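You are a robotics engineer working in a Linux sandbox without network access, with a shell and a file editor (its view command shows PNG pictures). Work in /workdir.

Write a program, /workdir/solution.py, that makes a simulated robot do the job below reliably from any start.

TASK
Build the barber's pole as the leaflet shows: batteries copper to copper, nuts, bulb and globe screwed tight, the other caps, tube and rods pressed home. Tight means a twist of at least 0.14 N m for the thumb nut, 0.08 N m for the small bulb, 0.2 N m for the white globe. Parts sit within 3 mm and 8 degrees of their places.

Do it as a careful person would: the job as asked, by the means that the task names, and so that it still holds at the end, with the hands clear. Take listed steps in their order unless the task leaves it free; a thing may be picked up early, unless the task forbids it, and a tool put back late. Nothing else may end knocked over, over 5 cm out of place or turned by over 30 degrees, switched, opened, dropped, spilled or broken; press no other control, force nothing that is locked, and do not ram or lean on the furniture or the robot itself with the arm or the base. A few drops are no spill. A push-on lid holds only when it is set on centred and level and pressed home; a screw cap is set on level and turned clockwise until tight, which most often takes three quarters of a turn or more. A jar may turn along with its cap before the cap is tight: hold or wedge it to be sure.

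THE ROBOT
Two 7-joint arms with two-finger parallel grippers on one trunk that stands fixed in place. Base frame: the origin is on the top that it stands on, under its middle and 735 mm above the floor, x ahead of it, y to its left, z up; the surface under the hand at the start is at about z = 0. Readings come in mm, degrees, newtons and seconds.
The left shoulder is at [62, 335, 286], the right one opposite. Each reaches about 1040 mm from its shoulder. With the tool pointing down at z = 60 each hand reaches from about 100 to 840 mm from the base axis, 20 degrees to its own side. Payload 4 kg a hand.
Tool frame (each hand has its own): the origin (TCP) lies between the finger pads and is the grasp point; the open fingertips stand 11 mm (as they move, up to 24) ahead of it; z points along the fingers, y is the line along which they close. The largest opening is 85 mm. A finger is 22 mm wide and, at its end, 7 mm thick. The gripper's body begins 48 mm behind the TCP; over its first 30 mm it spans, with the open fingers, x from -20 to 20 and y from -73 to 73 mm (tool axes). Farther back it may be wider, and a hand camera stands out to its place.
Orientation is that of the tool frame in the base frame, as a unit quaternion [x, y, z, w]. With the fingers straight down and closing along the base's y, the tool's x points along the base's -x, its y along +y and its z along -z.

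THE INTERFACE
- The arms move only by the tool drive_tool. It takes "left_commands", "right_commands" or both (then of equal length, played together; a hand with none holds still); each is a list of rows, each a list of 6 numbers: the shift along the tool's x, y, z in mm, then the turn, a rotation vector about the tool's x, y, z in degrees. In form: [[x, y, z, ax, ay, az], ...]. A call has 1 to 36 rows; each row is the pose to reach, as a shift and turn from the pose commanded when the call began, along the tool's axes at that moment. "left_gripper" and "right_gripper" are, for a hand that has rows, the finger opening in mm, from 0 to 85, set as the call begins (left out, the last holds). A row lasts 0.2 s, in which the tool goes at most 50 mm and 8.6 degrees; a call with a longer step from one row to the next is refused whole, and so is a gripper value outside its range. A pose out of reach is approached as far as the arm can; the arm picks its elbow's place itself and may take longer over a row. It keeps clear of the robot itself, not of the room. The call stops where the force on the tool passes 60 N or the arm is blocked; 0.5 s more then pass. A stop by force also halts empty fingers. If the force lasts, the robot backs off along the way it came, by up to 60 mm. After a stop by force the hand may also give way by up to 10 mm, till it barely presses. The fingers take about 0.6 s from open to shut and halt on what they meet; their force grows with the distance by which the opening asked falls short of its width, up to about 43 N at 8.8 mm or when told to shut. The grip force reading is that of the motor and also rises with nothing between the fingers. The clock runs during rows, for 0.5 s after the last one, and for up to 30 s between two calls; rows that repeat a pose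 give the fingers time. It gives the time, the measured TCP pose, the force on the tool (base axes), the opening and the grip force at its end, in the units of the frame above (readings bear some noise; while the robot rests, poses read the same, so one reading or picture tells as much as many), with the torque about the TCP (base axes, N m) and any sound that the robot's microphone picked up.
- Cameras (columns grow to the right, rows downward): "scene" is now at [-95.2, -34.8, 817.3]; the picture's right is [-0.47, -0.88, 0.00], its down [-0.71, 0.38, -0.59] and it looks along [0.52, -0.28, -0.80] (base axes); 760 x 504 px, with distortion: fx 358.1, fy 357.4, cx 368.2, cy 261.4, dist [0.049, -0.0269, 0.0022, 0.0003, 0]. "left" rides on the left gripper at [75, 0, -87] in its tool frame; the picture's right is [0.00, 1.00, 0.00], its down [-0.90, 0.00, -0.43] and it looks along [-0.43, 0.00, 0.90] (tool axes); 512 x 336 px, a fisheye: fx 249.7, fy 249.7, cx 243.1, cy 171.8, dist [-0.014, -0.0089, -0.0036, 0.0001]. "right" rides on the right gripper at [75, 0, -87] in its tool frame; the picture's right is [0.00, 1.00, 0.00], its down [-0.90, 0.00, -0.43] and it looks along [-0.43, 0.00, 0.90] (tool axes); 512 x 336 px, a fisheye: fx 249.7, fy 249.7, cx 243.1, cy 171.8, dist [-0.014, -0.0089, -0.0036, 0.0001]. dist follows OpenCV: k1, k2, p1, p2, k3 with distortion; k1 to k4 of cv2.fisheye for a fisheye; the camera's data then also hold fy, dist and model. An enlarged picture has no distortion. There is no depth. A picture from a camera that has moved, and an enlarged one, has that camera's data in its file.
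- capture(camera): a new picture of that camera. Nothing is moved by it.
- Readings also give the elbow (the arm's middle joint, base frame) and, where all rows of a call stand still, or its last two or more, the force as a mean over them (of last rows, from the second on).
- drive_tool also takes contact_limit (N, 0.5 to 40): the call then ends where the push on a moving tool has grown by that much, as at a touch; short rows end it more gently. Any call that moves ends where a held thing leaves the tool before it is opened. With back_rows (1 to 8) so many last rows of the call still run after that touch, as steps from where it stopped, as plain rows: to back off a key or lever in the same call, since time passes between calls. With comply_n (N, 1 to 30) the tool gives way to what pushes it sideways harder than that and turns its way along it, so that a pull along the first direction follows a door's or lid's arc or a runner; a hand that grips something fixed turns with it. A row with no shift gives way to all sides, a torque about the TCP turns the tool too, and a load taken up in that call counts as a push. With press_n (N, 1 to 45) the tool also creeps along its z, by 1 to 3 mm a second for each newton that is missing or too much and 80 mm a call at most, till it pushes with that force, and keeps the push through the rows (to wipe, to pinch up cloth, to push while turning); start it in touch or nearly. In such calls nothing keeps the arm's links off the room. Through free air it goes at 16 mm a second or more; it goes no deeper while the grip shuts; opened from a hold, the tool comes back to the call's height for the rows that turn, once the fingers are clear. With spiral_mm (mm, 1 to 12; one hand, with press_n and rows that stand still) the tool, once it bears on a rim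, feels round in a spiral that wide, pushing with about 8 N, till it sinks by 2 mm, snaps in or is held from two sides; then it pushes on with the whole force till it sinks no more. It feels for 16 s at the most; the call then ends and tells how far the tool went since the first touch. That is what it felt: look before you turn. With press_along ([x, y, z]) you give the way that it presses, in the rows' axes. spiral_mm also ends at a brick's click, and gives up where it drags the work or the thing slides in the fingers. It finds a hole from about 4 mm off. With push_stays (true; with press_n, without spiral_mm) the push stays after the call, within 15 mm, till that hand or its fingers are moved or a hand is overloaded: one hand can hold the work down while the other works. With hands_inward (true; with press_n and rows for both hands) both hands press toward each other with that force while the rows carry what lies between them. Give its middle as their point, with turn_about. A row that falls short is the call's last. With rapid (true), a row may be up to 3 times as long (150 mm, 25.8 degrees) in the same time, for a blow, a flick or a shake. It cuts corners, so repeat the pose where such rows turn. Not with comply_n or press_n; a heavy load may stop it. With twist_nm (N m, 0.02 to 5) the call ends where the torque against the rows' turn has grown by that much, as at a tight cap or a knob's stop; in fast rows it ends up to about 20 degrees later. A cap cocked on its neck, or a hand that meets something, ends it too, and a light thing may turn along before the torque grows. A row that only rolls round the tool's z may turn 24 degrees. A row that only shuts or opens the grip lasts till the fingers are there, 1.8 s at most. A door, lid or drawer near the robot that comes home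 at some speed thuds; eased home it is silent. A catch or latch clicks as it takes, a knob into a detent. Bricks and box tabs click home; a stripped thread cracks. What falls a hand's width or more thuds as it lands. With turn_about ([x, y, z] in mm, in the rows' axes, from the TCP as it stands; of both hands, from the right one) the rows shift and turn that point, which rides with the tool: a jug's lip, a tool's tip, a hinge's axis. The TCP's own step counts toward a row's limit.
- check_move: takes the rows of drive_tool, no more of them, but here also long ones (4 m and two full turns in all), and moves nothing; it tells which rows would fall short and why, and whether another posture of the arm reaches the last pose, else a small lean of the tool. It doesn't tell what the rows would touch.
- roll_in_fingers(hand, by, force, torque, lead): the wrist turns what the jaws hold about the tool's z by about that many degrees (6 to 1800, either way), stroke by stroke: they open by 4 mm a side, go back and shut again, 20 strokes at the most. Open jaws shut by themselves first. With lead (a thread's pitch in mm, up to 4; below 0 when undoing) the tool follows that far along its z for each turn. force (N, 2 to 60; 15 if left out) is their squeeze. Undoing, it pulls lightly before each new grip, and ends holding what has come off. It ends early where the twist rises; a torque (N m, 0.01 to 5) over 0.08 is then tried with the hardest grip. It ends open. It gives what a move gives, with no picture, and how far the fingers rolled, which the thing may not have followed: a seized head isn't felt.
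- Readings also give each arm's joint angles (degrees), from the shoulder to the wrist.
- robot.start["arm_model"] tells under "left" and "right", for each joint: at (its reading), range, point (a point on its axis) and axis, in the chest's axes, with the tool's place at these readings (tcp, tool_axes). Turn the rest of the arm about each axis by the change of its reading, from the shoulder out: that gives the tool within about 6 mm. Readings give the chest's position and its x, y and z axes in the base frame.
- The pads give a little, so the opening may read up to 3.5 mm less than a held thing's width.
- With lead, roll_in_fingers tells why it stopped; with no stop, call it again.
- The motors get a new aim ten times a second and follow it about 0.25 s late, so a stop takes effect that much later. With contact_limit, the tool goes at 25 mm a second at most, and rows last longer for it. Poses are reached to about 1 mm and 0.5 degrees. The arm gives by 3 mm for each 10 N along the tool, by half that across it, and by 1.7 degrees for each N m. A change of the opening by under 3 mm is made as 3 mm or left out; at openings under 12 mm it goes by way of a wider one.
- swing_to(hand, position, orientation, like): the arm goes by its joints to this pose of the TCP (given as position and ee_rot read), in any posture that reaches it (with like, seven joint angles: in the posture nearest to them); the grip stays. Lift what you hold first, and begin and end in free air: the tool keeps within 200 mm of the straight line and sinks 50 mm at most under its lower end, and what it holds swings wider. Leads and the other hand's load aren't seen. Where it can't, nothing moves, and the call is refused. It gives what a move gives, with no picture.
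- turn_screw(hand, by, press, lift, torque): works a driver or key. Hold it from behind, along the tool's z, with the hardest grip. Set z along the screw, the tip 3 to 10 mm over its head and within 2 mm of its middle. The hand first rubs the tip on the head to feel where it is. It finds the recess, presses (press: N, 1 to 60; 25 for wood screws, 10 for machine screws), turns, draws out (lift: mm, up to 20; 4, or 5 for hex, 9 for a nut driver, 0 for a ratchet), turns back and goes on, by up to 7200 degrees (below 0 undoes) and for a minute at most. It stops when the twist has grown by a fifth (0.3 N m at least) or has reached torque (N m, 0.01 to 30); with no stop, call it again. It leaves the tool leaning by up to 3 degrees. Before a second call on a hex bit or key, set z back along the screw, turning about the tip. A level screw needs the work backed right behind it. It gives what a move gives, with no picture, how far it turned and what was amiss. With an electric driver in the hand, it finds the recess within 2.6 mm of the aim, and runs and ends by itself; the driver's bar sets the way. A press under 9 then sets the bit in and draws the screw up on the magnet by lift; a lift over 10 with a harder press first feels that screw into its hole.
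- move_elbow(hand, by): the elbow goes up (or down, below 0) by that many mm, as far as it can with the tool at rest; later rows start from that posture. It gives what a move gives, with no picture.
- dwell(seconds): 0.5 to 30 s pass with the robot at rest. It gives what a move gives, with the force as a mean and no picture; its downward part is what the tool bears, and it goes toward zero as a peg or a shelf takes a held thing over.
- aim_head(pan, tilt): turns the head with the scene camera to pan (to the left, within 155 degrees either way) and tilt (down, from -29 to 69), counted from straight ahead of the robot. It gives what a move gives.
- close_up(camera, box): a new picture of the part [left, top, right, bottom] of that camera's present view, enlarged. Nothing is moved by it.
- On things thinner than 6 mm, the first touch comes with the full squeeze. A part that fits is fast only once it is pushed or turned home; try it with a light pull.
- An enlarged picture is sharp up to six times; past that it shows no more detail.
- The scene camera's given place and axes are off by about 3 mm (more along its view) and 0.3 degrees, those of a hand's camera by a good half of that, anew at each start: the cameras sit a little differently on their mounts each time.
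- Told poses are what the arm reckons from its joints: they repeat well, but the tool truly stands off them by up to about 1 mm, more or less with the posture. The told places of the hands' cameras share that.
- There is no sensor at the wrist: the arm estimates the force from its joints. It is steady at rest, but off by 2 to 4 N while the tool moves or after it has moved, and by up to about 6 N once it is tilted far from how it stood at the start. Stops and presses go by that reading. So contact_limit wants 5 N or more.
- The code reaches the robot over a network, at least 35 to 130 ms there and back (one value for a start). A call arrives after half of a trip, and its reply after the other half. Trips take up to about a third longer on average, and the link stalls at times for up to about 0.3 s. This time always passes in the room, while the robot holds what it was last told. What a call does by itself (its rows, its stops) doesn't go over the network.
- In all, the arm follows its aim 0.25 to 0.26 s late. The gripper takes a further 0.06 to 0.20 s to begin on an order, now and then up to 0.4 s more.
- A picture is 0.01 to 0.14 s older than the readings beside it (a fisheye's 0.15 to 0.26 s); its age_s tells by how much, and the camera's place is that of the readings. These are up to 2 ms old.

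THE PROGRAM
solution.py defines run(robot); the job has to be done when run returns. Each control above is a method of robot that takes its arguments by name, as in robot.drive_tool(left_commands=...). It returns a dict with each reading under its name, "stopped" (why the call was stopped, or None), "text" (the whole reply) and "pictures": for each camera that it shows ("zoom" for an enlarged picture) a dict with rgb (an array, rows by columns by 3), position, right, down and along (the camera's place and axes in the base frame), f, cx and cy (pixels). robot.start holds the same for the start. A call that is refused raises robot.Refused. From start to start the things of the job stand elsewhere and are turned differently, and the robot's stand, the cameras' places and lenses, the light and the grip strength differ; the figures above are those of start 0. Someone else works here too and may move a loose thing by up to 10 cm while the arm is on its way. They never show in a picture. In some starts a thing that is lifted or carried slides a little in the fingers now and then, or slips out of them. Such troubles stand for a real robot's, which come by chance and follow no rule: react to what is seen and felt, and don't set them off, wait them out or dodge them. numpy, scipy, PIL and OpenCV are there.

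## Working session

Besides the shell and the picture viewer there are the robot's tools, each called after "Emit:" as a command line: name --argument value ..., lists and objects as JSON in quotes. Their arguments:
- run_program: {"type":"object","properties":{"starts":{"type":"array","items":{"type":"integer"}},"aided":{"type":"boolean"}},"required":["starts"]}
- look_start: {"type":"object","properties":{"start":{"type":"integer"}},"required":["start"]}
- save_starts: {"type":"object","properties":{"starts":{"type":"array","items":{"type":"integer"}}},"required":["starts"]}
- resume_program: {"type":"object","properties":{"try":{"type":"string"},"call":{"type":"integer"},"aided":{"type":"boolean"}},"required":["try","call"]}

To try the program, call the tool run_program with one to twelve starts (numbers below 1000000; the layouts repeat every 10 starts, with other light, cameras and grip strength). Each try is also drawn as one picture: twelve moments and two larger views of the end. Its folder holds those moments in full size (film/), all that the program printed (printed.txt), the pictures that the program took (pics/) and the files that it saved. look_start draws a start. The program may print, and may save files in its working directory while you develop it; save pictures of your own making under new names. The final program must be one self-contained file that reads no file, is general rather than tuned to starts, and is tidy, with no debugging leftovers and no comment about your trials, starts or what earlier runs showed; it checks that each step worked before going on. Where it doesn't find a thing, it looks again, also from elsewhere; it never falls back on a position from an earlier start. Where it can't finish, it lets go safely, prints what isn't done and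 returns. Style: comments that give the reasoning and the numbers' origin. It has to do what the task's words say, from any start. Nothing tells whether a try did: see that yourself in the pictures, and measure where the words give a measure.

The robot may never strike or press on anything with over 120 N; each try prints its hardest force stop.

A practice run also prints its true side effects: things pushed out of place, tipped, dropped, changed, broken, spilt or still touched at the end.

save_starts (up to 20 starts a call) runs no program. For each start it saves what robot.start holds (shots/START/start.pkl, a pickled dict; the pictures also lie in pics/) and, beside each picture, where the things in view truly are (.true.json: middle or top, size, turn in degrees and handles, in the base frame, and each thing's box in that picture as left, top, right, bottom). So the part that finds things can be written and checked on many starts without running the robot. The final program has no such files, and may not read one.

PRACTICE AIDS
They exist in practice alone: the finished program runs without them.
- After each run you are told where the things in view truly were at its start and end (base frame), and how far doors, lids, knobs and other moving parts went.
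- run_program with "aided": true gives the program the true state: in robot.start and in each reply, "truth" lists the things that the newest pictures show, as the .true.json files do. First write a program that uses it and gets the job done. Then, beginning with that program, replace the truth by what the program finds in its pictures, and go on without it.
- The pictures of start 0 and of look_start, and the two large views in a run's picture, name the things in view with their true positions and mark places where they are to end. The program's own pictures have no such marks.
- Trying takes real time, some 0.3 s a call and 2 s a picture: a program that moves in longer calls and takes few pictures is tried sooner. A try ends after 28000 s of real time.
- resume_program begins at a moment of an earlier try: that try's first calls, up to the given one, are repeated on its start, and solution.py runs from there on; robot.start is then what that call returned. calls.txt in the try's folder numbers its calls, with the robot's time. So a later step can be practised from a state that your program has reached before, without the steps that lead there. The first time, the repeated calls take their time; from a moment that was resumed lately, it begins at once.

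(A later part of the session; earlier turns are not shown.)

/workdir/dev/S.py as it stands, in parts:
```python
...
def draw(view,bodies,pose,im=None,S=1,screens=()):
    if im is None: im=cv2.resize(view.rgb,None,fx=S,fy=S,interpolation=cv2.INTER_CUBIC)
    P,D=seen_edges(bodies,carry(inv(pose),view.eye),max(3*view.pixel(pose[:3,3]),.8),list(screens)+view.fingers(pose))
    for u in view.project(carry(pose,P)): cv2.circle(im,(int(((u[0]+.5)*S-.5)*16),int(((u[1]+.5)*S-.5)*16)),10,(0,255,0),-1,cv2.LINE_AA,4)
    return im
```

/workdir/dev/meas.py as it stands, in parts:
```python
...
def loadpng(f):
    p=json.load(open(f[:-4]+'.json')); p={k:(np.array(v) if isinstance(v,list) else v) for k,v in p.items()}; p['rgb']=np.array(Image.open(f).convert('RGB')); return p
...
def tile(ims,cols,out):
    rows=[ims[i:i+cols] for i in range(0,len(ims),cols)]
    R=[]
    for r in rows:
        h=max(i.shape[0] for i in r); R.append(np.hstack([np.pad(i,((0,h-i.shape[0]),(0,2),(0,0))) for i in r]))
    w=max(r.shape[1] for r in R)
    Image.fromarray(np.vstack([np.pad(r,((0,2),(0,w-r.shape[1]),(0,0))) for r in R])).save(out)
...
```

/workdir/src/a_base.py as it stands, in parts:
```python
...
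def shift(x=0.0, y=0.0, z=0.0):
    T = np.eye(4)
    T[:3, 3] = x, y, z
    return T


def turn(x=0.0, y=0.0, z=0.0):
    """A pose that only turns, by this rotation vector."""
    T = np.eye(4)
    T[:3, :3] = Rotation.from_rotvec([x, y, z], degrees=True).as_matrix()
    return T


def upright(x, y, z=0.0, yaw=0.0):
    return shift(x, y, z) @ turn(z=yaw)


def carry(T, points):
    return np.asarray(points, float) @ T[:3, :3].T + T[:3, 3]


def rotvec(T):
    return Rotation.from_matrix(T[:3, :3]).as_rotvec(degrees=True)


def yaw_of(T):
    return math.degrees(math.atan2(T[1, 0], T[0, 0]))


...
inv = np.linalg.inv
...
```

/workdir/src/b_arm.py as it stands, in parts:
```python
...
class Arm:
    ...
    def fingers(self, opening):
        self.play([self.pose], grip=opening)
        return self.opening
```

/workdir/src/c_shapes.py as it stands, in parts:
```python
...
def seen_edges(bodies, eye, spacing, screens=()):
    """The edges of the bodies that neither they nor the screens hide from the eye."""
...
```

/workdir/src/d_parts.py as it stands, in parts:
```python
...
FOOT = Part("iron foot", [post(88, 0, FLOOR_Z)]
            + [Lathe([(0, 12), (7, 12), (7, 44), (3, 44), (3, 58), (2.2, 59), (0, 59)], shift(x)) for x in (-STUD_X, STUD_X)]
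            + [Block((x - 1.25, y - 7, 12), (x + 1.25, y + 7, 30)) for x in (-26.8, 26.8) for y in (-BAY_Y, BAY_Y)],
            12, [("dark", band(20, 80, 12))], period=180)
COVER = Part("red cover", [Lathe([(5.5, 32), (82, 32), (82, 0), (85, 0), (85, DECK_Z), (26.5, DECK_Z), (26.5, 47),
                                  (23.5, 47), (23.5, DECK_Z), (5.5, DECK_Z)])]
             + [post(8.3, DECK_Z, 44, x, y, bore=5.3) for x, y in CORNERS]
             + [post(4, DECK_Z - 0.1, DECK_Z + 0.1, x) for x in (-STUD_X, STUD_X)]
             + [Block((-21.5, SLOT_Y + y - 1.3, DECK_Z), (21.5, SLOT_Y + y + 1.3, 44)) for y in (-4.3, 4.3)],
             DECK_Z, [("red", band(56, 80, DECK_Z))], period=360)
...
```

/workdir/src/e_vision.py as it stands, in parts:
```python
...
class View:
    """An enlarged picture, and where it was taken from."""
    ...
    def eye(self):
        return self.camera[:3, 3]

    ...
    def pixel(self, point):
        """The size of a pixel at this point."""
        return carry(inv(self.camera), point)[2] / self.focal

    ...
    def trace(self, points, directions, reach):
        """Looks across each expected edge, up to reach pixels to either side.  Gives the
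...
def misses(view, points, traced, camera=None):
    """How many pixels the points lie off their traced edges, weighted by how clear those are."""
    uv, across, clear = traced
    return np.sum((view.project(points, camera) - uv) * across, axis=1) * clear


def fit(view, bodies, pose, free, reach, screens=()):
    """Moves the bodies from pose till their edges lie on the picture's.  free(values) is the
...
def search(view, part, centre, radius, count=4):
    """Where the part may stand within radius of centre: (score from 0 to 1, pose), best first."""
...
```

```bash
cd /workdir; cat src/e_vision.py src/f_eyes.py; cat dev/S.py dev/meas.py
```

```text
# ----------------------------------------------------------------------------- seeing

# Colours as ranges of: brightness, red over green, blue over green.  All are logarithms,
# counted from the table's wood in the same picture, which takes out exposure and tint.
COLOURS = {
    "wood": ((-0.45, 0.35), (-0.08, 0.10), (-0.14, 0.10)),
    "dark": ((-9.0, -0.25), (-0.50, -0.05), (0.15, 0.75)),
    "black": ((-9.0, -0.8), (-9.0, 9.0), (-9.0, 9.0)),
    "white": ((0.12, 9.0), (-0.45, -0.10), (0.13, 0.70)),
    "grey": ((-0.9, 9.0), (-0.55, -0.07), (0.13, 0.80)),
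    "glass": ((-0.5, 0.4), (-0.30, 0.03), (0.02, 0.50)),
    "red": ((-9.0, 0.30), (0.18, 9.0), (0.15, 9.0)),
    "blue": ((-9.0, 0.35), (-9.0, -0.28), (0.55, 9.0)),
    "copper": ((-1.2, 0.55), (0.13, 1.0), (-1.2, 0.10)),
    "brass": ((-0.9, 9.0), (-0.30, 0.22), (-9.0, -0.13)),
    "yellow": ((0.15, 9.0), (-0.35, -0.09), (-0.45, 0.13)),
}


def sample(image, uv):
    uv = np.asarray(uv, np.float32)
    flat = uv.reshape(-1, uv.shape[-2], 2)
    values = cv2.remap(image, flat[..., 0], flat[..., 1], cv2.INTER_LINEAR, borderMode=cv2.BORDER_REPLICATE)
    return values.reshape(uv.shape[:-1] + image.shape[2:])


class View:
    """An enlarged picture, and where it was taken from."""

    def __init__(self, picture, mount, opening=85.0):
        self.told = shift(*picture["position"])
        axes = np.c_[picture["right"], picture["down"], picture["along"]]
        self.told[:3, :3] = Rotation.from_matrix(axes).as_matrix()
        self.camera = self.told @ mount
        self.focal, self.centre = picture["f"], np.array([picture["cx"], picture["cy"]])
        self.size = np.array(picture["rgb"].shape[1::-1])
        self.opening = opening
        self.rgb = picture["rgb"]
        rgb = cv2.GaussianBlur(picture["rgb"].astype(np.float32), (0, 0), 0.8)
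        logs = np.log(rgb + 4)
        tones = np.dstack([logs[..., 1], logs[..., 0] - logs[..., 1], logs[..., 2] - logs[..., 1]])
        wood = tones[(abs(tones[..., 1] - 0.26) < 0.13) & (abs(tones[..., 2] + 0.44) < 0.16) & (logs[..., 1] > 4.2)]
        # With no table in the picture, take the wood as it usually comes out.
        self.tones = tones - (np.median(wood, axis=0) if len(wood) > 8000 else np.float32([4.95, 0.25, -0.41]))
        self.shades = np.log(rgb + 40)      # even grain in light and dark places
        self.slopes = [cv2.Sobel(self.shades, -1, *order, ksize=3) / 8 for order in ((1, 0), (0, 1))]

    @property
    def eye(self):
        return self.camera[:3, 3]

    def project(self, points, camera=None):
        local = carry(inv(self.camera if camera is None else camera), points)
        return self.centre + self.focal * local[..., :2] / np.maximum(local[..., 2:], 1)

    def holds(self, uv):
        return np.all((uv > 3) & (uv < self.size - 4), axis=-1)

    def pixel(self, point):
        """The size of a pixel at this point."""
        return carry(inv(self.camera), point)[2] / self.focal

    def fingers(self, frame):
        """The two fingers as blocks in the given frame: 22 mm wide, and thick toward their roots."""
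        tool = inv(frame) @ self.told @ inv(CAMERA)
        return [Block((-12, self.opening / 2 + 0.6, -60), (12, self.opening / 2 + 16, tip_reach(self.opening) + 1),
                      tool @ turn(z=side)) for side in (0, 180)]

    def is_colour(self, name, uv):
        low, high = np.array(COLOURS[name], np.float32).T
        tones = sample(self.tones, uv)
        return np.clip(np.minimum(tones - low, high - tones).min(axis=-1) / 0.08 + 0.5, 0, 1)

    def trace(self, points, directions, reach):
        """Looks across each expected edge, up to reach pixels to either side.  Gives the
        pixel where the edge lies, the direction across it, and how clear it is (0 to 1)."""
        uv = self.project(points)
        along = self.project(points + 0.1 * directions) - uv
        along /= np.linalg.norm(along, axis=1)[:, None] + 1e-9
        across = along[:, ::-1] * [1, -1]
        steps = np.arange(-math.ceil(reach) - 0.5, math.ceil(reach) + 0.6, 0.5)
        line = uv[:, None] + across[:, None] * steps[:, None]
        gx, gy = (sample(slope, line) for slope in self.slopes)
        steep, askew = (np.linalg.norm(gx * d[:, None, :1] + gy * d[:, None, 1:], axis=2) for d in (across, along))
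        peak = (steep[:, 1:-1] >= steep[:, :-2]) & (steep[:, 1:-1] > steep[:, 2:])
        edge = np.maximum(steep - 1.5 * askew, 0)[:, 1:-1] * peak
        clear = edge ** 2 / (edge ** 2 + FAINT ** 2)
        best = np.argmax(clear * edge ** 0.25 * np.exp(-(steps[1:-1] / reach) ** 2), axis=1)
        row = np.arange(len(uv))
        a, b, c = (steep[row, best + k] for k in range(3))
        offset = steps[best + 1] + 0.25 * np.clip((a - c) / np.minimum(a - 2 * b + c, -1e-9), -1, 1)
        return uv + across * offset[:, None], across, clear[row, best] * self.holds(uv)


FAINT = 0.012       # change of shade per pixel at which an edge counts half: twice the grain


def misses(view, points, traced, camera=None):
    """How many pixels the points lie off their traced edges, weighted by how clear those are."""
    uv, across, clear = traced
    return np.sum((view.project(points, camera) - uv) * across, axis=1) * clear


def fit(view, bodies, pose, free, reach, screens=()):
    """Moves the bodies from pose till their edges lie on the picture's.  free(values) is the
    motion that is allowed, in their own frame; reach is how far off they may be at first.
    Returns the pose and the share of the edges that the picture bears out."""
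    pixel = view.pixel(pose[:3, 3])
    points, directions = seen_edges(bodies, carry(inv(pose), view.eye), max(3 * pixel, 0.8),
                                    list(screens) + view.fingers(pose))
    if view.holds(view.project(carry(pose, points))).sum() < 12:
        return pose, 0.0
    count = free.__code__.co_argcount
    for span in np.geomspace(max(reach / pixel, 2), 2, 5):
        traced = view.trace(carry(pose, points), directions @ pose[:3, :3].T, span)
        solved = least_squares(
            lambda values: np.r_[misses(view, carry(pose @ free(*values), points), traced), 0.3 * values],
            np.zeros(count), loss="soft_l1", f_scale=0.25 * span, max_nfev=6)
        pose = pose @ free(*solved.x)
    placed = carry(pose, points)
    uv, across, clear = view.trace(placed, directions @ pose[:3, :3].T, 2.5)
    off = np.linalg.norm(view.project(placed) - uv, axis=1) / max(0.9, 0.4 / pixel)
    inside = view.holds(view.project(placed))
    return pose, float(np.sum(clear * np.exp(-0.5 * off ** 2)) / max(inside.sum(), 0.7 * len(points)))


def sliding(x, y):
    return shift(x, y)


def sliding_and_turning(x, y, yaw):
    return upright(x, y, 0, yaw)


def colour_match(view, part, pose):
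    """How well the worst of the part's coloured patches shows at this pose (0 to 1)."""
    return min((float(view.is_colour(name, view.project(carry(pose, points))).mean())
                for name, points in part.patches), default=1.0)


def rough_places(view, part, centre, radius, count):
    """Likely poses of a standing part near centre, best first.  The picture is laid flat at the
    height of the part's outline, and the outline and its colours are slid over it."""
    cell = max(view.pixel([*centre, part.level]), radius / 200, 0.5)
    rim = math.ceil((part.radius + 10) / cell)
    ticks = np.arange(-math.ceil(radius / cell) - rim, math.ceil(radius / cell) + rim + 1) * cell
    x, y = np.meshgrid(centre[0] + ticks, centre[1] + ticks)
    uv = view.project(np.dstack([x, y, np.full_like(x, part.level)]))
    inside = view.holds(uv)
    flat = sample(cv2.GaussianBlur(view.shades, (0, 0), 0.4 * cell / view.pixel([*centre, part.level])), uv)
    gx, gy = (cv2.Sobel(flat, -1, *order, ksize=3) / 8 for order in ((1, 0), (0, 1)))
    # Twice the edges' angle, so that light-to-dark and dark-to-light count alike.
    weight = cv2.erode(np.float32(inside), None) / ((gx * gx + gy * gy).sum(axis=2) + (1.5 * FAINT) ** 2)
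    layers = {name: view.is_colour(name, uv) * inside for name, _ in part.patches}
    layers.update(cos=(gx * gx - gy * gy).sum(axis=2) * weight, sin=2 * (gx * gy).sum(axis=2) * weight)
    layers = {name: cv2.GaussianBlur(np.float32(layer), (0, 0), 0.7) for name, layer in layers.items()}

    def gather(name, points, weights):
        kernel = np.zeros((2 * rim + 1, 2 * rim + 1), np.float32)
        cells = np.round(points[:, :2] / cell).astype(int) + rim
        np.add.at(kernel, (cells[:, 1], cells[:, 0]), weights / len(points))
        return cv2.matchTemplate(layers[name], kernel, cv2.TM_CCORR)

    points, directions = part.outline
    yaws = [0] if part.round else np.arange(0, part.period, 6)
    scores = []
    for yaw in yaws:
        angle = 2 * (np.arctan2(directions[:, 1], directions[:, 0]) + math.radians(yaw + 90))
        turned = carry(turn(z=yaw), points)
        score = gather("cos", turned, np.cos(angle)) + gather("sin", turned, np.sin(angle))
        for name, patch in part.patches:
            score = score * (0.2 + 0.8 * gather(name, carry(turn(z=yaw), patch), 1))
        scores.append(score)
    best, places = np.max(scores, axis=0), []
    for _ in range(count):
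        row, column = np.unravel_index(np.argmax(best), best.shape)
        if best[row, column] < 0.08:
            break
        yaw = yaws[np.argmax([score[row, column] for score in scores])]
        places.append(upright(x[0, column + rim], y[row + rim, 0], part.rest, yaw))
        cv2.circle(best, (int(column), int(row)), int(max(0.6 * part.radius, 8) / cell), 0, -1)
    return places


def best_yaw(view, part, pose):
    """Turns a round part till what stands on it lies on edges in the picture."""
    pixel = view.pixel(pose[:3, 3])
    points, directions = seen_edges(part.bodies[1:], np.array([0, 0, view.eye[2] - pose[2, 3]]), 3)
    tries = [pose @ turn(z=yaw) for yaw in np.arange(0, part.period, 1.5)]
    return max(tries, key=lambda T: view.trace(carry(T, points), directions @ T[:3, :3].T, 1 / pixel)[2].sum())


def search(view, part, centre, radius, count=4):
    """Where the part may stand within radius of centre: (score from 0 to 1, pose), best first."""
    found = []
    for pose in rough_places(view, part, centre, radius, count):
        if part.round:
            pose, score = fit(view, part.bodies[:1], pose, sliding, 2.5)
        if part.round and part.period:
            pose = best_yaw(view, part, pose)
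        if part.period:
            pose, score = fit(view, part.bodies, pose, sliding_and_turning, 2.0)
        found.append((score * (0.25 + 0.75 * colour_match(view, part, pose)), pose))
    return sorted(found, key=lambda entry: -entry[0])


class Eyes:
    """The right hand's camera."""

    def __init__(self, arm):
        self.arm = arm
        self.lens = arm.robot.start["pictures"]["right"]
        self.mount = np.eye(4)      # where the camera truly is, from where it is told to be

    def picture(self, point, half):
        """An enlargement that shows half mm to either side of the point."""
        x, y, z = carry(inv(self.arm.pose @ CAMERA), point)
        # The fisheye's pixels go by the angle from its axis; its distortion is too small to matter here.
        aside = math.hypot(x, y) + 1e-9
        u, v = np.array([self.lens["cx"], self.lens["cy"]]) + self.lens["f"] * math.atan2(aside, z) / aside * np.array([x, y])
        w = max(self.lens["f"] * math.atan2(half, math.hypot(aside, z)), 30)
        rows, columns = self.lens["rgb"].shape[:2]
        u, v = np.clip(u, w / 2, columns - w / 2), np.clip(v, w / 2, rows - w / 2)
        box = [max(u - w, 0), max(v - w, 0), min(u + w, columns - 1), min(v + w, rows - 1)]
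        reply = self.arm.robot.close_up(camera="right", box=[int(round(edge)) for edge in box])
        return View(reply["pictures"]["zoom"], self.mount, self.arm.opening)

import glob,sys,pickle,json,time,os
sys.path.insert(0,'/workdir/dev')
for _f in sorted(glob.glob('/workdir/src/[a-y]_*.py')): exec(compile(open(_f).read(),_f,'exec'))
from PIL import Image
from meas import tile
TN={'iron pole foot':FOOT,'gear motor':MOTOR,'round battery':BATTERY,'red pole cover':COVER,'striped drum':DRUM,'open sign':SIGN,'thumb nut':NUT,'ribbed switch cap':KNOB,'drive disc':DISC,'clear tube':TUBE,'guard rod':ROD}
def truth(s):
    return [(TN[t['name']],np.array(t['centre']),t['yaw']) for t in json.load(open(f'/workdir/shots/{s%10}/pics/000_scene.true.json'))['things']]
def zl(f,mount=np.eye(4)):
    return View(pickle.load(open(f,'rb'))['pictures']['zoom'],mount)
def draw(view,bodies,pose,im=None,S=1,screens=()):
    if im is None: im=cv2.resize(view.rgb,None,fx=S,fy=S,interpolation=cv2.INTER_CUBIC)
    P,D=seen_edges(bodies,carry(inv(pose),view.eye),max(3*view.pixel(pose[:3,3]),.8),list(screens)+view.fingers(pose))
    for u in view.project(carry(pose,P)): cv2.circle(im,(int(((u[0]+.5)*S-.5)*16),int(((u[1]+.5)*S-.5)*16)),10,(0,255,0),-1,cv2.LINE_AA,4)
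    return im
import sys; sys.path.insert(0,'/workdir/dev')
from lib0 import *
def load(f):
    o=pickle.load(open(f,'rb'))['pictures']; return list(o.values())[0]
def loadpng(f):
    p=json.load(open(f[:-4]+'.json')); p={k:(np.array(v) if isinstance(v,list) else v) for k,v in p.items()}; p['rgb']=np.array(Image.open(f).convert('RGB')); return p
def plane(pic,C,u,v,ru,rv,S,step=5,label=''):
    a=np.arange(ru[0],ru[1],1/S); bb=np.arange(rv[1],rv[0],-1/S)
    A,Bv=np.meshgrid(a,bb)
    P=np.array(C,float)+A.reshape(-1,1)*np.array(u)+Bv.reshape(-1,1)*np.array(v)
    uv=project(pic,P).astype(np.float32).reshape(A.shape+(2,))
    im=cv2.remap(pic['rgb'],uv[...,0],uv[...,1],cv2.INTER_CUBIC)
    g=im.copy()
    for x in np.arange(np.ceil(ru[0]/step)*step,ru[1],step):
        X=int(round((x-ru[0])*S)); cv2.line(g,(X,0),(X,im.shape[0]),(0,255,255),1)
    for y in np.arange(np.ceil(rv[0]/step)*step,rv[1],step):
        Y=int(round((rv[1]-y)*S)); cv2.line(g,(0,Y),(im.shape[1],Y),(0,255,255),1)
    im=cv2.addWeighted(im,.72,g,.28,0)
    for x in np.arange(np.ceil(ru[0]/step/2)*step*2,ru[1],step*2):
        cv2.putText(im,'%d'%x,(int((x-ru[0])*S)-8,im.shape[0]-4),0,.4,(255,255,255),1)
    for y in np.arange(np.ceil(rv[0]/step/2)*step*2,rv[1],step*2):
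        cv2.putText(im,'%d'%y,(2,int((rv[1]-y)*S)+4),0,.4,(255,255,255),1)
    cv2.putText(im,label,(30,14),0,.5,(255,255,0),1)
    return im
def side(pic,C,w,rz,S,label='',step=5):
    d=np.array([C[0],C[1],0.])-pic['position']; d[2]=0; d/=np.linalg.norm(d)
    return plane(pic,[C[0],C[1],0],[d[1],-d[0],0],[0,0,1],(-w,w),rz,S,step,label)
def top(pic,C,yaw,w,S,label='',step=5):
    c,s=np.cos(np.radians(yaw)),np.sin(np.radians(yaw))
    return plane(pic,C,[c,s,0],[-s,c,0],(-w,w),(-w,w),S,step,label)
def tile(ims,cols,out):
    rows=[ims[i:i+cols] for i in range(0,len(ims),cols)]
    R=[]
    for r in rows:
        h=max(i.shape[0] for i in r); R.append(np.hstack([np.pad(i,((0,h-i.shape[0]),(0,2),(0,0))) for i in r]))
    w=max(r.shape[1] for r in R)
    Image.fromarray(np.vstack([np.pad(r,((0,2),(0,w-r.shape[1]),(0,0))) for r in R])).save(out)
def tri(obs):
    A=np.zeros((3,3)); b=np.zeros(3)
    for pic,uv in obs:
        d=rays(pic,uv)[0]; M=np.eye(3)-np.outer(d,d); A+=M; b+=M@pic['position']
    return np.linalg.solve(A,b)
```

View /workdir/pics/leaf.png

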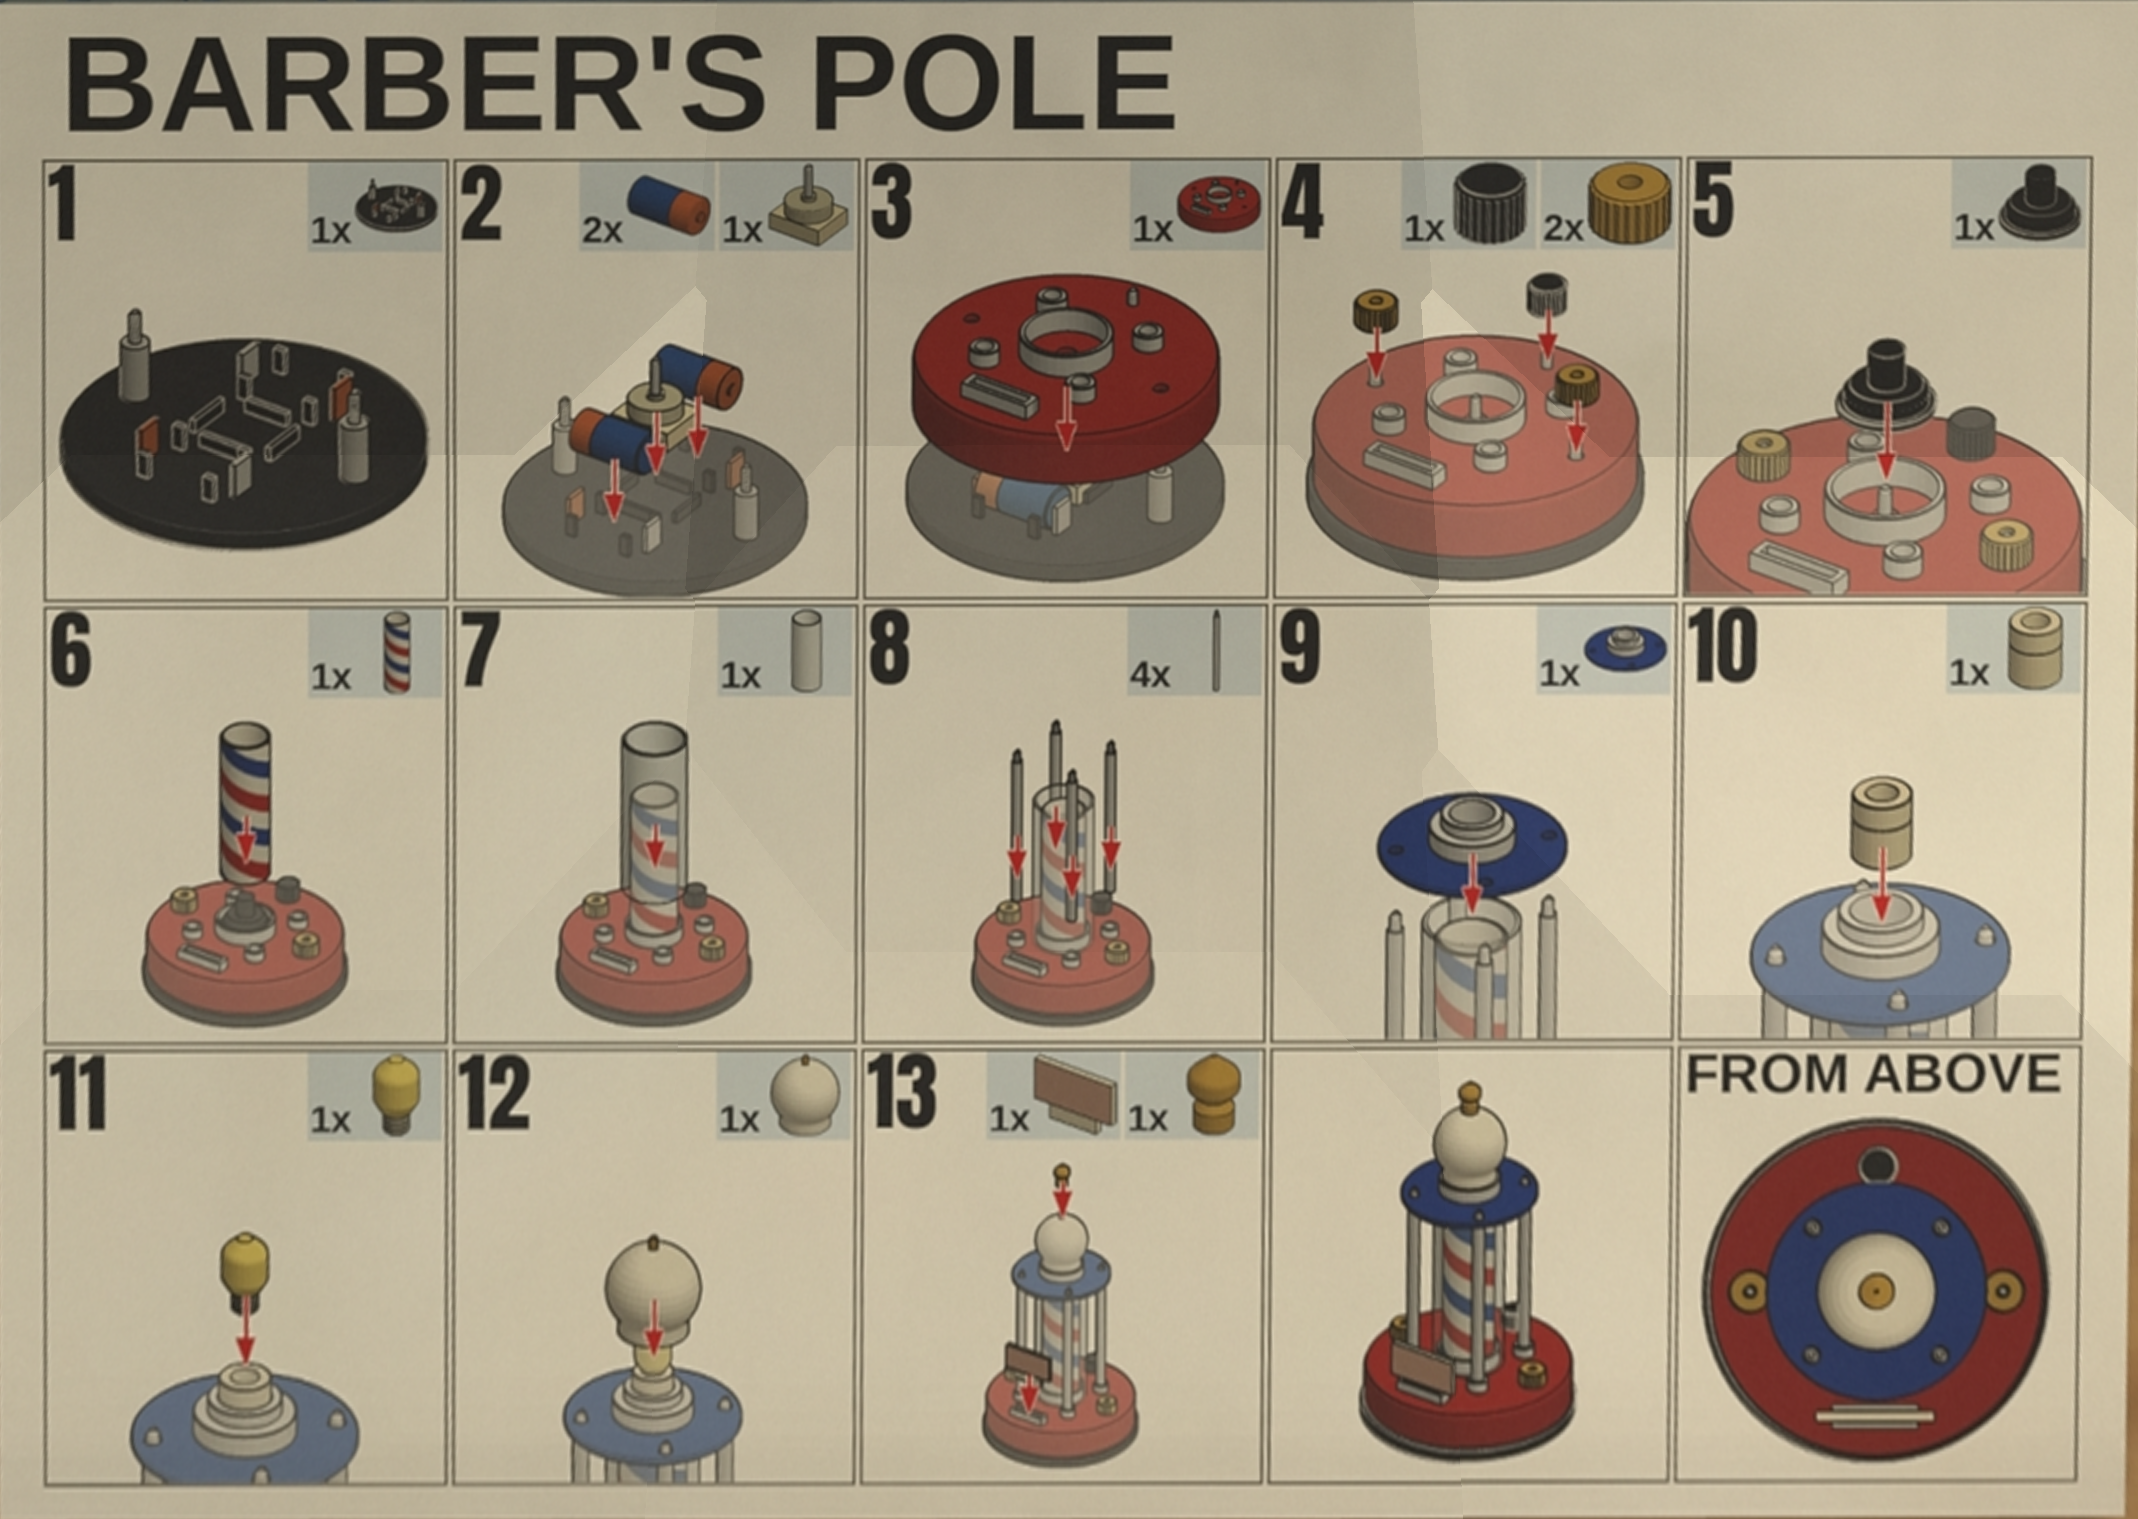

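View /workdir/start0/pics/000_scene.png

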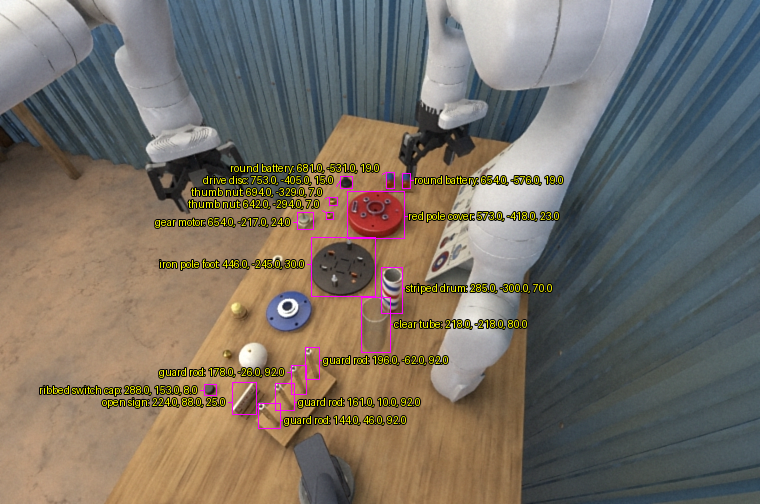

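```bash
cd /workdir; ls runs/008_start0/pics | head -100 | tr '\n' ' '; cat runs/008_start0/pics/$(ls runs/008_start0/pics | grep zoom.json | head -1); cat solution.py | sed -n '/^def run/,$p'; cat dev/t1.py dev/t3.py; head -30 runs/008_start0/calls.txt | cut -c1-200
```

```text
000_left.json 000_left.png 000_right.json 000_right.png 000_scene.json 000_scene.png 007_zoom.json 007_zoom.png 010_zoom.json 010_zoom.png 013_zoom.json 013_zoom.png 016_zoom.json 016_zoom.png 019_zoom.json 019_zoom.png 022_zoom.json 022_zoom.png 025_zoom.json 025_zoom.png 028_zoom.json 028_zoom.png 031_zoom.json 031_zoom.png 034_zoom.json 034_zoom.png 037_zoom.json 037_zoom.png 040_zoom.json 040_zoom.png 043_zoom.json 043_zoom.png 046_zoom.json 046_zoom.png 049_zoom.json 049_zoom.png 052_zoom.json 052_zoom.png 055_zoom.json 055_zoom.png 058_zoom.json 058_zoom.png 061_zoom.json 061_zoom.png 064_zoom.json 064_zoom.png 068_zoom.json 068_zoom.png 070_zoom.json 070_zoom.png 073_zoom.json 073_zoom.png 075_zoom.json 075_zoom.png 078_zoom.json 078_zoom.png 080_zoom.json 080_zoom.png 083_zoom.json 083_zoom.png 085_zoom.json 085_zoom.png 088_zoom.json 088_zoom.png 090_zoom.json 090_zoom.png 093_zoom.json 093_zoom.png 095_zoom.json 095_zoom.png 098_zoom.json 098_zoom.png 100_zoom.json 100_zoom.png 102_zoom.json 102_zoom.png 106_zoom.json 106_zoom.png 108_zoom.json 108_zoom.png 111_zoom.json 111_zoom.png 113_zoom.json 113_zoom.png 115_zoom.json 115_zoom.png 117_zoom.json 117_zoom.png 120_zoom.json 120_zoom.png 122_zoom.json 122_zoom.png 124_zoom.json 124_zoom.png 126_zoom.json 126_zoom.png 129_zoom.json 129_zoom.png 131_zoom.json 131_zoom.png {"position": [447.2, -245.8, 324.3], "right": [-0.8681, 0.4963, -0.0022], "down": [0.4483, 0.7859, 0.4258], "along": [0.2129, 0.3686, -0.9049], "f": 659.1, "cx": 250.7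, "cy": 587.1, "age_s": 0.223}def run(robot):
    a = Arm(robot); e = Eyes(a); out=[]
    orig = robot.close_up
    a.park_left()
    a.go(shift(z=400-a.pose[2,3]) @ a.pose)
    a.swing(camera_at(np.array([560,-335,500.]), 180, 20)); print(a.now['right_joint angles'], a.now['stopped'])
    def shot(name, P, half):
        v = e.picture(np.array(P,float), half)
        out.append((name, dict(position=v.told[:3,3], right=v.told[:3,0], down=v.told[:3,1], along=v.told[:3,2], f=v.focal, cx=v.centre[0], cy=v.centre[1], rgb=v.rgb), a.now['right_joint angles']))
    for name, P, yaws in [('foot',[446,-245,25],(60,130,200,270,330)), ('cover',[573,-418,38],(300,230,160,90,30))]:
        for yaw in yaws:
            a.go(camera_at(np.array(P)+[0,0,300], yaw)); shot(name, P, 95)
            a.go(upright(P[0],P[1],P[2]+(165 if name=='foot' else 100),yaw)@DOWN); shot(name, P, 95)
            a.go(shift(z=60)@a.pose)
    for name,P,half in [('nut',[642,-294,10],16),('disc',[753,-405,15],28),('motor',[656,-217,20],32),('bat',[681,-531,19],35)]:
        for yaw in (130,220):
            a.go(shift(z=max(0,130-a.pose[2,3]))@a.pose, camera_at(np.array(P)+[0,0,190], yaw)); shot(name,P,half)
            if name!='disc' or yaw==220: a.go(upright(P[0],P[1],P[2]+45,yaw)@DOWN); shot(name,P,half)
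    a.go(shift(z=250)@a.pose)
    for name,P,half in [('drum',[285,-300,140],30),('tube',[218,-218,160],38),('rod',[196,-62,168],12),('rod',[178,-26,168],12)]:
        for yaw in (130,220):
            a.go(camera_at(np.array(P)+[0,0,170], yaw)); shot(name,P,half)
            a.go(upright(P[0],P[1],max(P[2]+45,205),yaw)@DOWN); shot(name,P,half)
    # gripper outline, seen by the left camera
    a.go(upright(450,0,300,180)@DOWN); a.go(upright(500,150,150,180)@DOWN)
    T=camera_at(np.array([500,520,200.]),-90+0,0)
    G=shift(500,480,215)@turn(z=90)@DOWN@turn(y=115)
    a.call('swing_to',hand='left',position=[500,480,215],orientation=Rotation.from_matrix(G[:3,:3]).as_quat().tolist())
    g=[]
    for yaw,w in ((180,85),(270,85),(270,52),(270,22)):
        a.go(upright(500,150,150,yaw)@DOWN,grip=w); a.fingers(w)
        g.append((a.pose, robot.close_up(camera='left',box=[143,71,343,271])['pictures']['zoom']))
    pickle.dump((out,g), open('cal.pkl','wb'))
from S import *
d='/workdir/runs/004_start0/'
ims=[]
for n,p,c in [('foot',FOOT,(446,-245)),('cover',COVER,(573,-418)),('bat',BATTERY,(667,-553)),('motor',MOTOR,(654,-217)),('nut1',NUT,(642,-294)),('cap',KNOB,(288,153)),('disc',DISC,(753,-405)),('drum',DRUM,(285,-300)),('tube',TUBE,(218,-218)),('blue',PLATE,(390,-65)),('socket',HOLDER,(546,-94)),('bulb',BULB,(441,45)),('finial',FINIAL,(348,101)),('globe',GLOBE,(303,48)),('sign',SIGN,(224,88))]:
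    v=zl(d+n+'_top.pkl'); t=time.time()
    f=search(v,p,c,40)
    print(n,'%.2fs'%(time.time()-t),[(round(s,2),T[:2,3].round(2).tolist(),round(yaw_of(T),1),round(colour_match(v,p,T),2)) for s,T in f])
    if f: ims.append(draw(v,p.bodies,f[0][1]))
tile([cv2.resize(i,(400,400),interpolation=cv2.INTER_AREA) for i in ims],5,'/workdir/pics/a.png')
from S import *
ims=[]
def crop(v,P,w=24,S=3):
    u=v.project(np.array(P,float)); 
    return cv2.resize(cv2.getRectSubPix(v.rgb,(2*w,2*w),(float(u[0]),float(u[1]))),None,fx=S,fy=S,interpolation=cv2.INTER_CUBIC)
for s in (10,11,12,14,15,16,19):
    vs=[View(o['pictures']['zoom'],np.eye(4)) for o in pickle.load(open(f'/workdir/runs/007_start{s}/survey.pkl','rb'))]
    tr=truth(s); row=[]; txt=''
    for p,c,y in tr:
        if p in (ROD,NUT):
            P=np.array([c[0],c[1],p.level]); v=min(vs,key=lambda v:np.linalg.norm(v.project(P)-[256,200]))
            row.append(crop(v,P))
            T,sc=fit(v,p.bodies,upright(c[0],c[1],p.rest),sliding,4)
            t=sample(v.tones,v.project(carry(T,p.patches[0][1])))
            txt+=' %s %.2f %s'%(p.name[-3:],sc,np.median(t,0).round(2))
    print(s,txt)
    for p in (ROD,SIGN,FINIAL):
        c=[]
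        for v in vs: c+=[(sc,T,v) for sc,T in search(v,p,v.eye[:2],0.6*(v.eye[2]-p.level)+10,4)]
        c.sort(key=lambda e:-e[0])
        tt=[x[1][:2] for x in tr if x[0] is p] or [c[0][1][:2,3]]
        c=[e for e in c if min(np.linalg.norm(e[1][:2,3]-x) for x in tt)>12]
        row+=[crop(v,[*T[:2,3],p.level],36,2) for sc,T,v in c[:2]]
    ims+=row
tile(ims,12,'/workdir/pics/a.png')
1 6.1 s drive_tool
2 7.5 s drive_tool
3 16.0 s swing_to
4 20.1 s drive_tool
5 20.2 s close_up
6 21.6 s drive_tool
7 21.7 s close_up
8 23.1 s drive_tool
9 25.9 s drive_tool
10 25.9 s close_up
11 27.4 s drive_tool
12 27.4 s close_up
13 28.8 s drive_tool
14 31.6 s drive_tool
15 31.7 s close_up
16 33.0 s drive_tool
17 33.1 s close_up
18 34.5 s drive_tool
19 37.3 s drive_tool
20 37.4 s close_up
21 38.8 s drive_tool
22 38.9 s close_up
23 40.2 s drive_tool
24 42.8 s drive_tool
25 42.9 s close_up
26 44.3 s drive_tool
27 44.4 s close_up
28 45.8 s drive_tool
29 48.1 s drive_tool
30 48.2 s close_up
```

```bash
cd /workdir; cat > dev/t4.py <<'E'
from S import *
from meas import loadpng
fs=sorted(glob.glob('/workdir/runs/008_start0/pics/*_zoom.png'))
V=[View(loadpng(f),np.eye(4)) for f in fs]
def motion(v): return shift(*v[:3])@turn(*v[3:])
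def bundle(groups,mount,reach=6):
    # groups: [part,pose,views]
    for span in np.geomspace(reach,0.8,6):
        data=[]
        for g,(part,pose,views) in enumerate(groups):
            for v in views:
                v.camera=v.told@mount; px=v.pixel(pose[:3,3])
                P,D=seen_edges(part.bodies,carry(inv(pose),v.eye),max(3*px,.8),v.fingers(pose))
                sp=max(span/px,2)
                data.append((g,v,P,v.trace(carry(pose,P),D@pose[:3,:3].T,sp),sp))
        def res(x):
            M=mount@motion(x[:6]); out=[]
            for g,v,P,tr,sp in data:
                q=x[6+3*g:9+3*g]
                out.append(misses(v,carry(groups[g][1]@upright(q[0],q[1],0,q[2]),P),tr,v.told@M)/(0.25*sp))
            return np.concatenate(out+[0.3*x])
        x=least_squares(res,np.zeros(6+3*len(groups)),loss='soft_l1',max_nfev=8).x
        mount=mount@motion(x[:6])
        for g in range(len(groups)):
            q=x[6+3*g:9+3*g]; groups[g][1]=groups[g][1]@upright(q[0],q[1],0,q[2])
    return mount
def first(part,v,c): return search(v,part,c,20)[0][1]
if __name__=='__main__':
  F=first(FOOT,V[2],(446,-245)); C=first(COVER,V[14],(573,-418))
  for name,gs in [('foot all',[[FOOT,F,V[:10]]]),('cover all',[[COVER,C,V[10:20]]]),('cover 3',[[COVER,C,[V[10],V[13],V[18]]]]),('cover 4',[[COVER,C,[V[10],V[11],V[16],V[17]]]]),('both',[[FOOT,F,V[:10]],[COVER,C,V[10:20]]])]:
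    t=time.time(); M=bundle(gs,np.eye(4))
    print(name,'%.1fs'%(time.time()-t),M[:3,3].round(2),rotvec(M).round(3),[(g[1][:2,3].round(2),round(yaw_of(g[1]),2)) for g in gs])
  pickle.dump((M,gs[0][1],gs[1][1]),open('/workdir/dev/M0.pkl','wb'))
  ims=[]
  for part,pose,views in gs:
    for v in views:
        v.camera=v.told@M
        T,s=fit(v,part.bodies,pose,sliding_and_turning,2)
        T6,s6=fit(v,part.bodies,T,lambda x,y,z,a,b,c:motion([x,y,z,a,b,c]),1)
        print(part.name,(T[:2,3]-pose[:2,3]).round(2),round(yaw_of(T)-yaw_of(pose),2),round(s,2),'|',(T6[:3,3]-pose[:3,3]).round(2),rotvec(inv(pose)@T6).round(2),round(s6,2))
        ims.append(draw(v,part.bodies,T))
  tile([ims[i] for i in (0,1,5,10,11,15)],3,'/workdir/pics/a.png')
E
cd dev && python t4.py
```

```text
foot all 1.2s [ 1.1   0.37 -1.37] [0.027 0.068 0.144] [(array([ 446.85, -245.63]), 136.51)]
cover all 2.1s [-2.55 -0.8  -3.07] [-0.3    1.122 -0.493] [(array([ 574.16, -418.97]), 145.06)]
cover 3 0.6s [-0.    2.32 -2.28] [ 0.291  0.366 -0.103] [(array([ 574.11, -419.32]), 144.36)]
cover 4 0.8s [-3.95 -1.34 -3.05] [-0.4    1.532 -0.774] [(array([ 574.17, -419.06]), 145.47)]
both 3.4s [ 0.91 -0.11 -2.03] [-0.106  0.111  0.129] [(array([ 446.86, -245.63]), 136.54), (array([ 574.1 , -419.02]), 144.09)]
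iron foot [ 0.12 -0.03] 0.05 0.63 | [ 0.15 -0.01  0.52] [-0.04  0.09  0.06] 0.64
iron foot [-0.04  0.17] 0.09 0.61 | [-0.1   0.06  0.74] [0.14 0.12 0.04] 0.63
iron foot [-0.02 -0.21] -0.1 0.65 | [-0.08 -0.19  0.55] [ 0.04 -0.11 -0.1 ] 0.65
iron foot [0.24 0.19] 0.02 0.64 | [0.27 0.11 0.84] [-0.02 -0.02 -0.01] 0.66
iron foot [ 0.12 -0.2 ] -0.06 0.65 | [ 0.05 -0.28  0.34] [ 0.2   0.1  -0.06] 0.66
iron foot [0.18 0.03] 0.01 0.55 | [0.23 0.07 1.02] [0.14 0.01 0.07] 0.6
iron foot [-0.34 -0.15] -0.04 0.63 | [-0.37 -0.28 -0.11] [ 0.23  0.34 -0.03] 0.65
iron foot [-0.11  0.38] 0.06 0.6 | [-0.03  0.29  0.07] [-0.05  0.33  0.12] 0.61
iron foot [-0.1  -0.08] -0.04 0.64 | [-0.08 -0.2  -0.11] [ 0.13  0.39 -0.04] 0.65
iron foot [0.11 0.15] -0.01 0.65 | [0.13 0.1  0.39] [0.04 0.18 0.01] 0.66
red cover [ 0.1  -0.27] -0.01 0.56 | [-1.05 -0.83 -0.36] [ 1.92 -1.01  0.03] 0.59
red cover [ 0.13 -0.15] 0.08 0.57 | [ 0.45 -0.22 -0.53] [-0.21  0.16  0.11] 0.58
red cover [-0.42 -0.18] 0.05 0.53 | [ 0.77  0.64 -2.83] [-1.67  0.66  0.01] 0.58
red cover [0.67 0.41] -0.08 0.59 | [ 0.48  0.03 -0.67] [ 0.36  0.14 -0.06] 0.61
red cover [ 0.09 -0.29] 0.03 0.53 | [-0.08 -1.73 -0.88] [ 2.12  1.05 -0.06] 0.57
red cover [-0.11  0.27] -0.05 0.55 | [ 0.14  1.03 -1.01] [-1.22  0.26 -0.24] 0.59
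red cover [-0.32 -0.24] 0.0 0.53 | [-0.41 -1.84 -0.95] [ 2.12  1.21 -0.05] 0.58
red cover [0.17 0.47] -0.05 0.58 | [ 0.71  0.05 -0.44] [ 0.52  1.23 -0.24] 0.6
red cover [-0.21 -0.18] -0.01 0.56 | [-0.4  -1.57 -0.47] [ 1.99  0.97 -0.05] 0.58
red cover [-0.05  0.26] 0.06 0.6 | [-0.55  0.56 -0.35] [ 0.52 -0.95  0.19] 0.61
```

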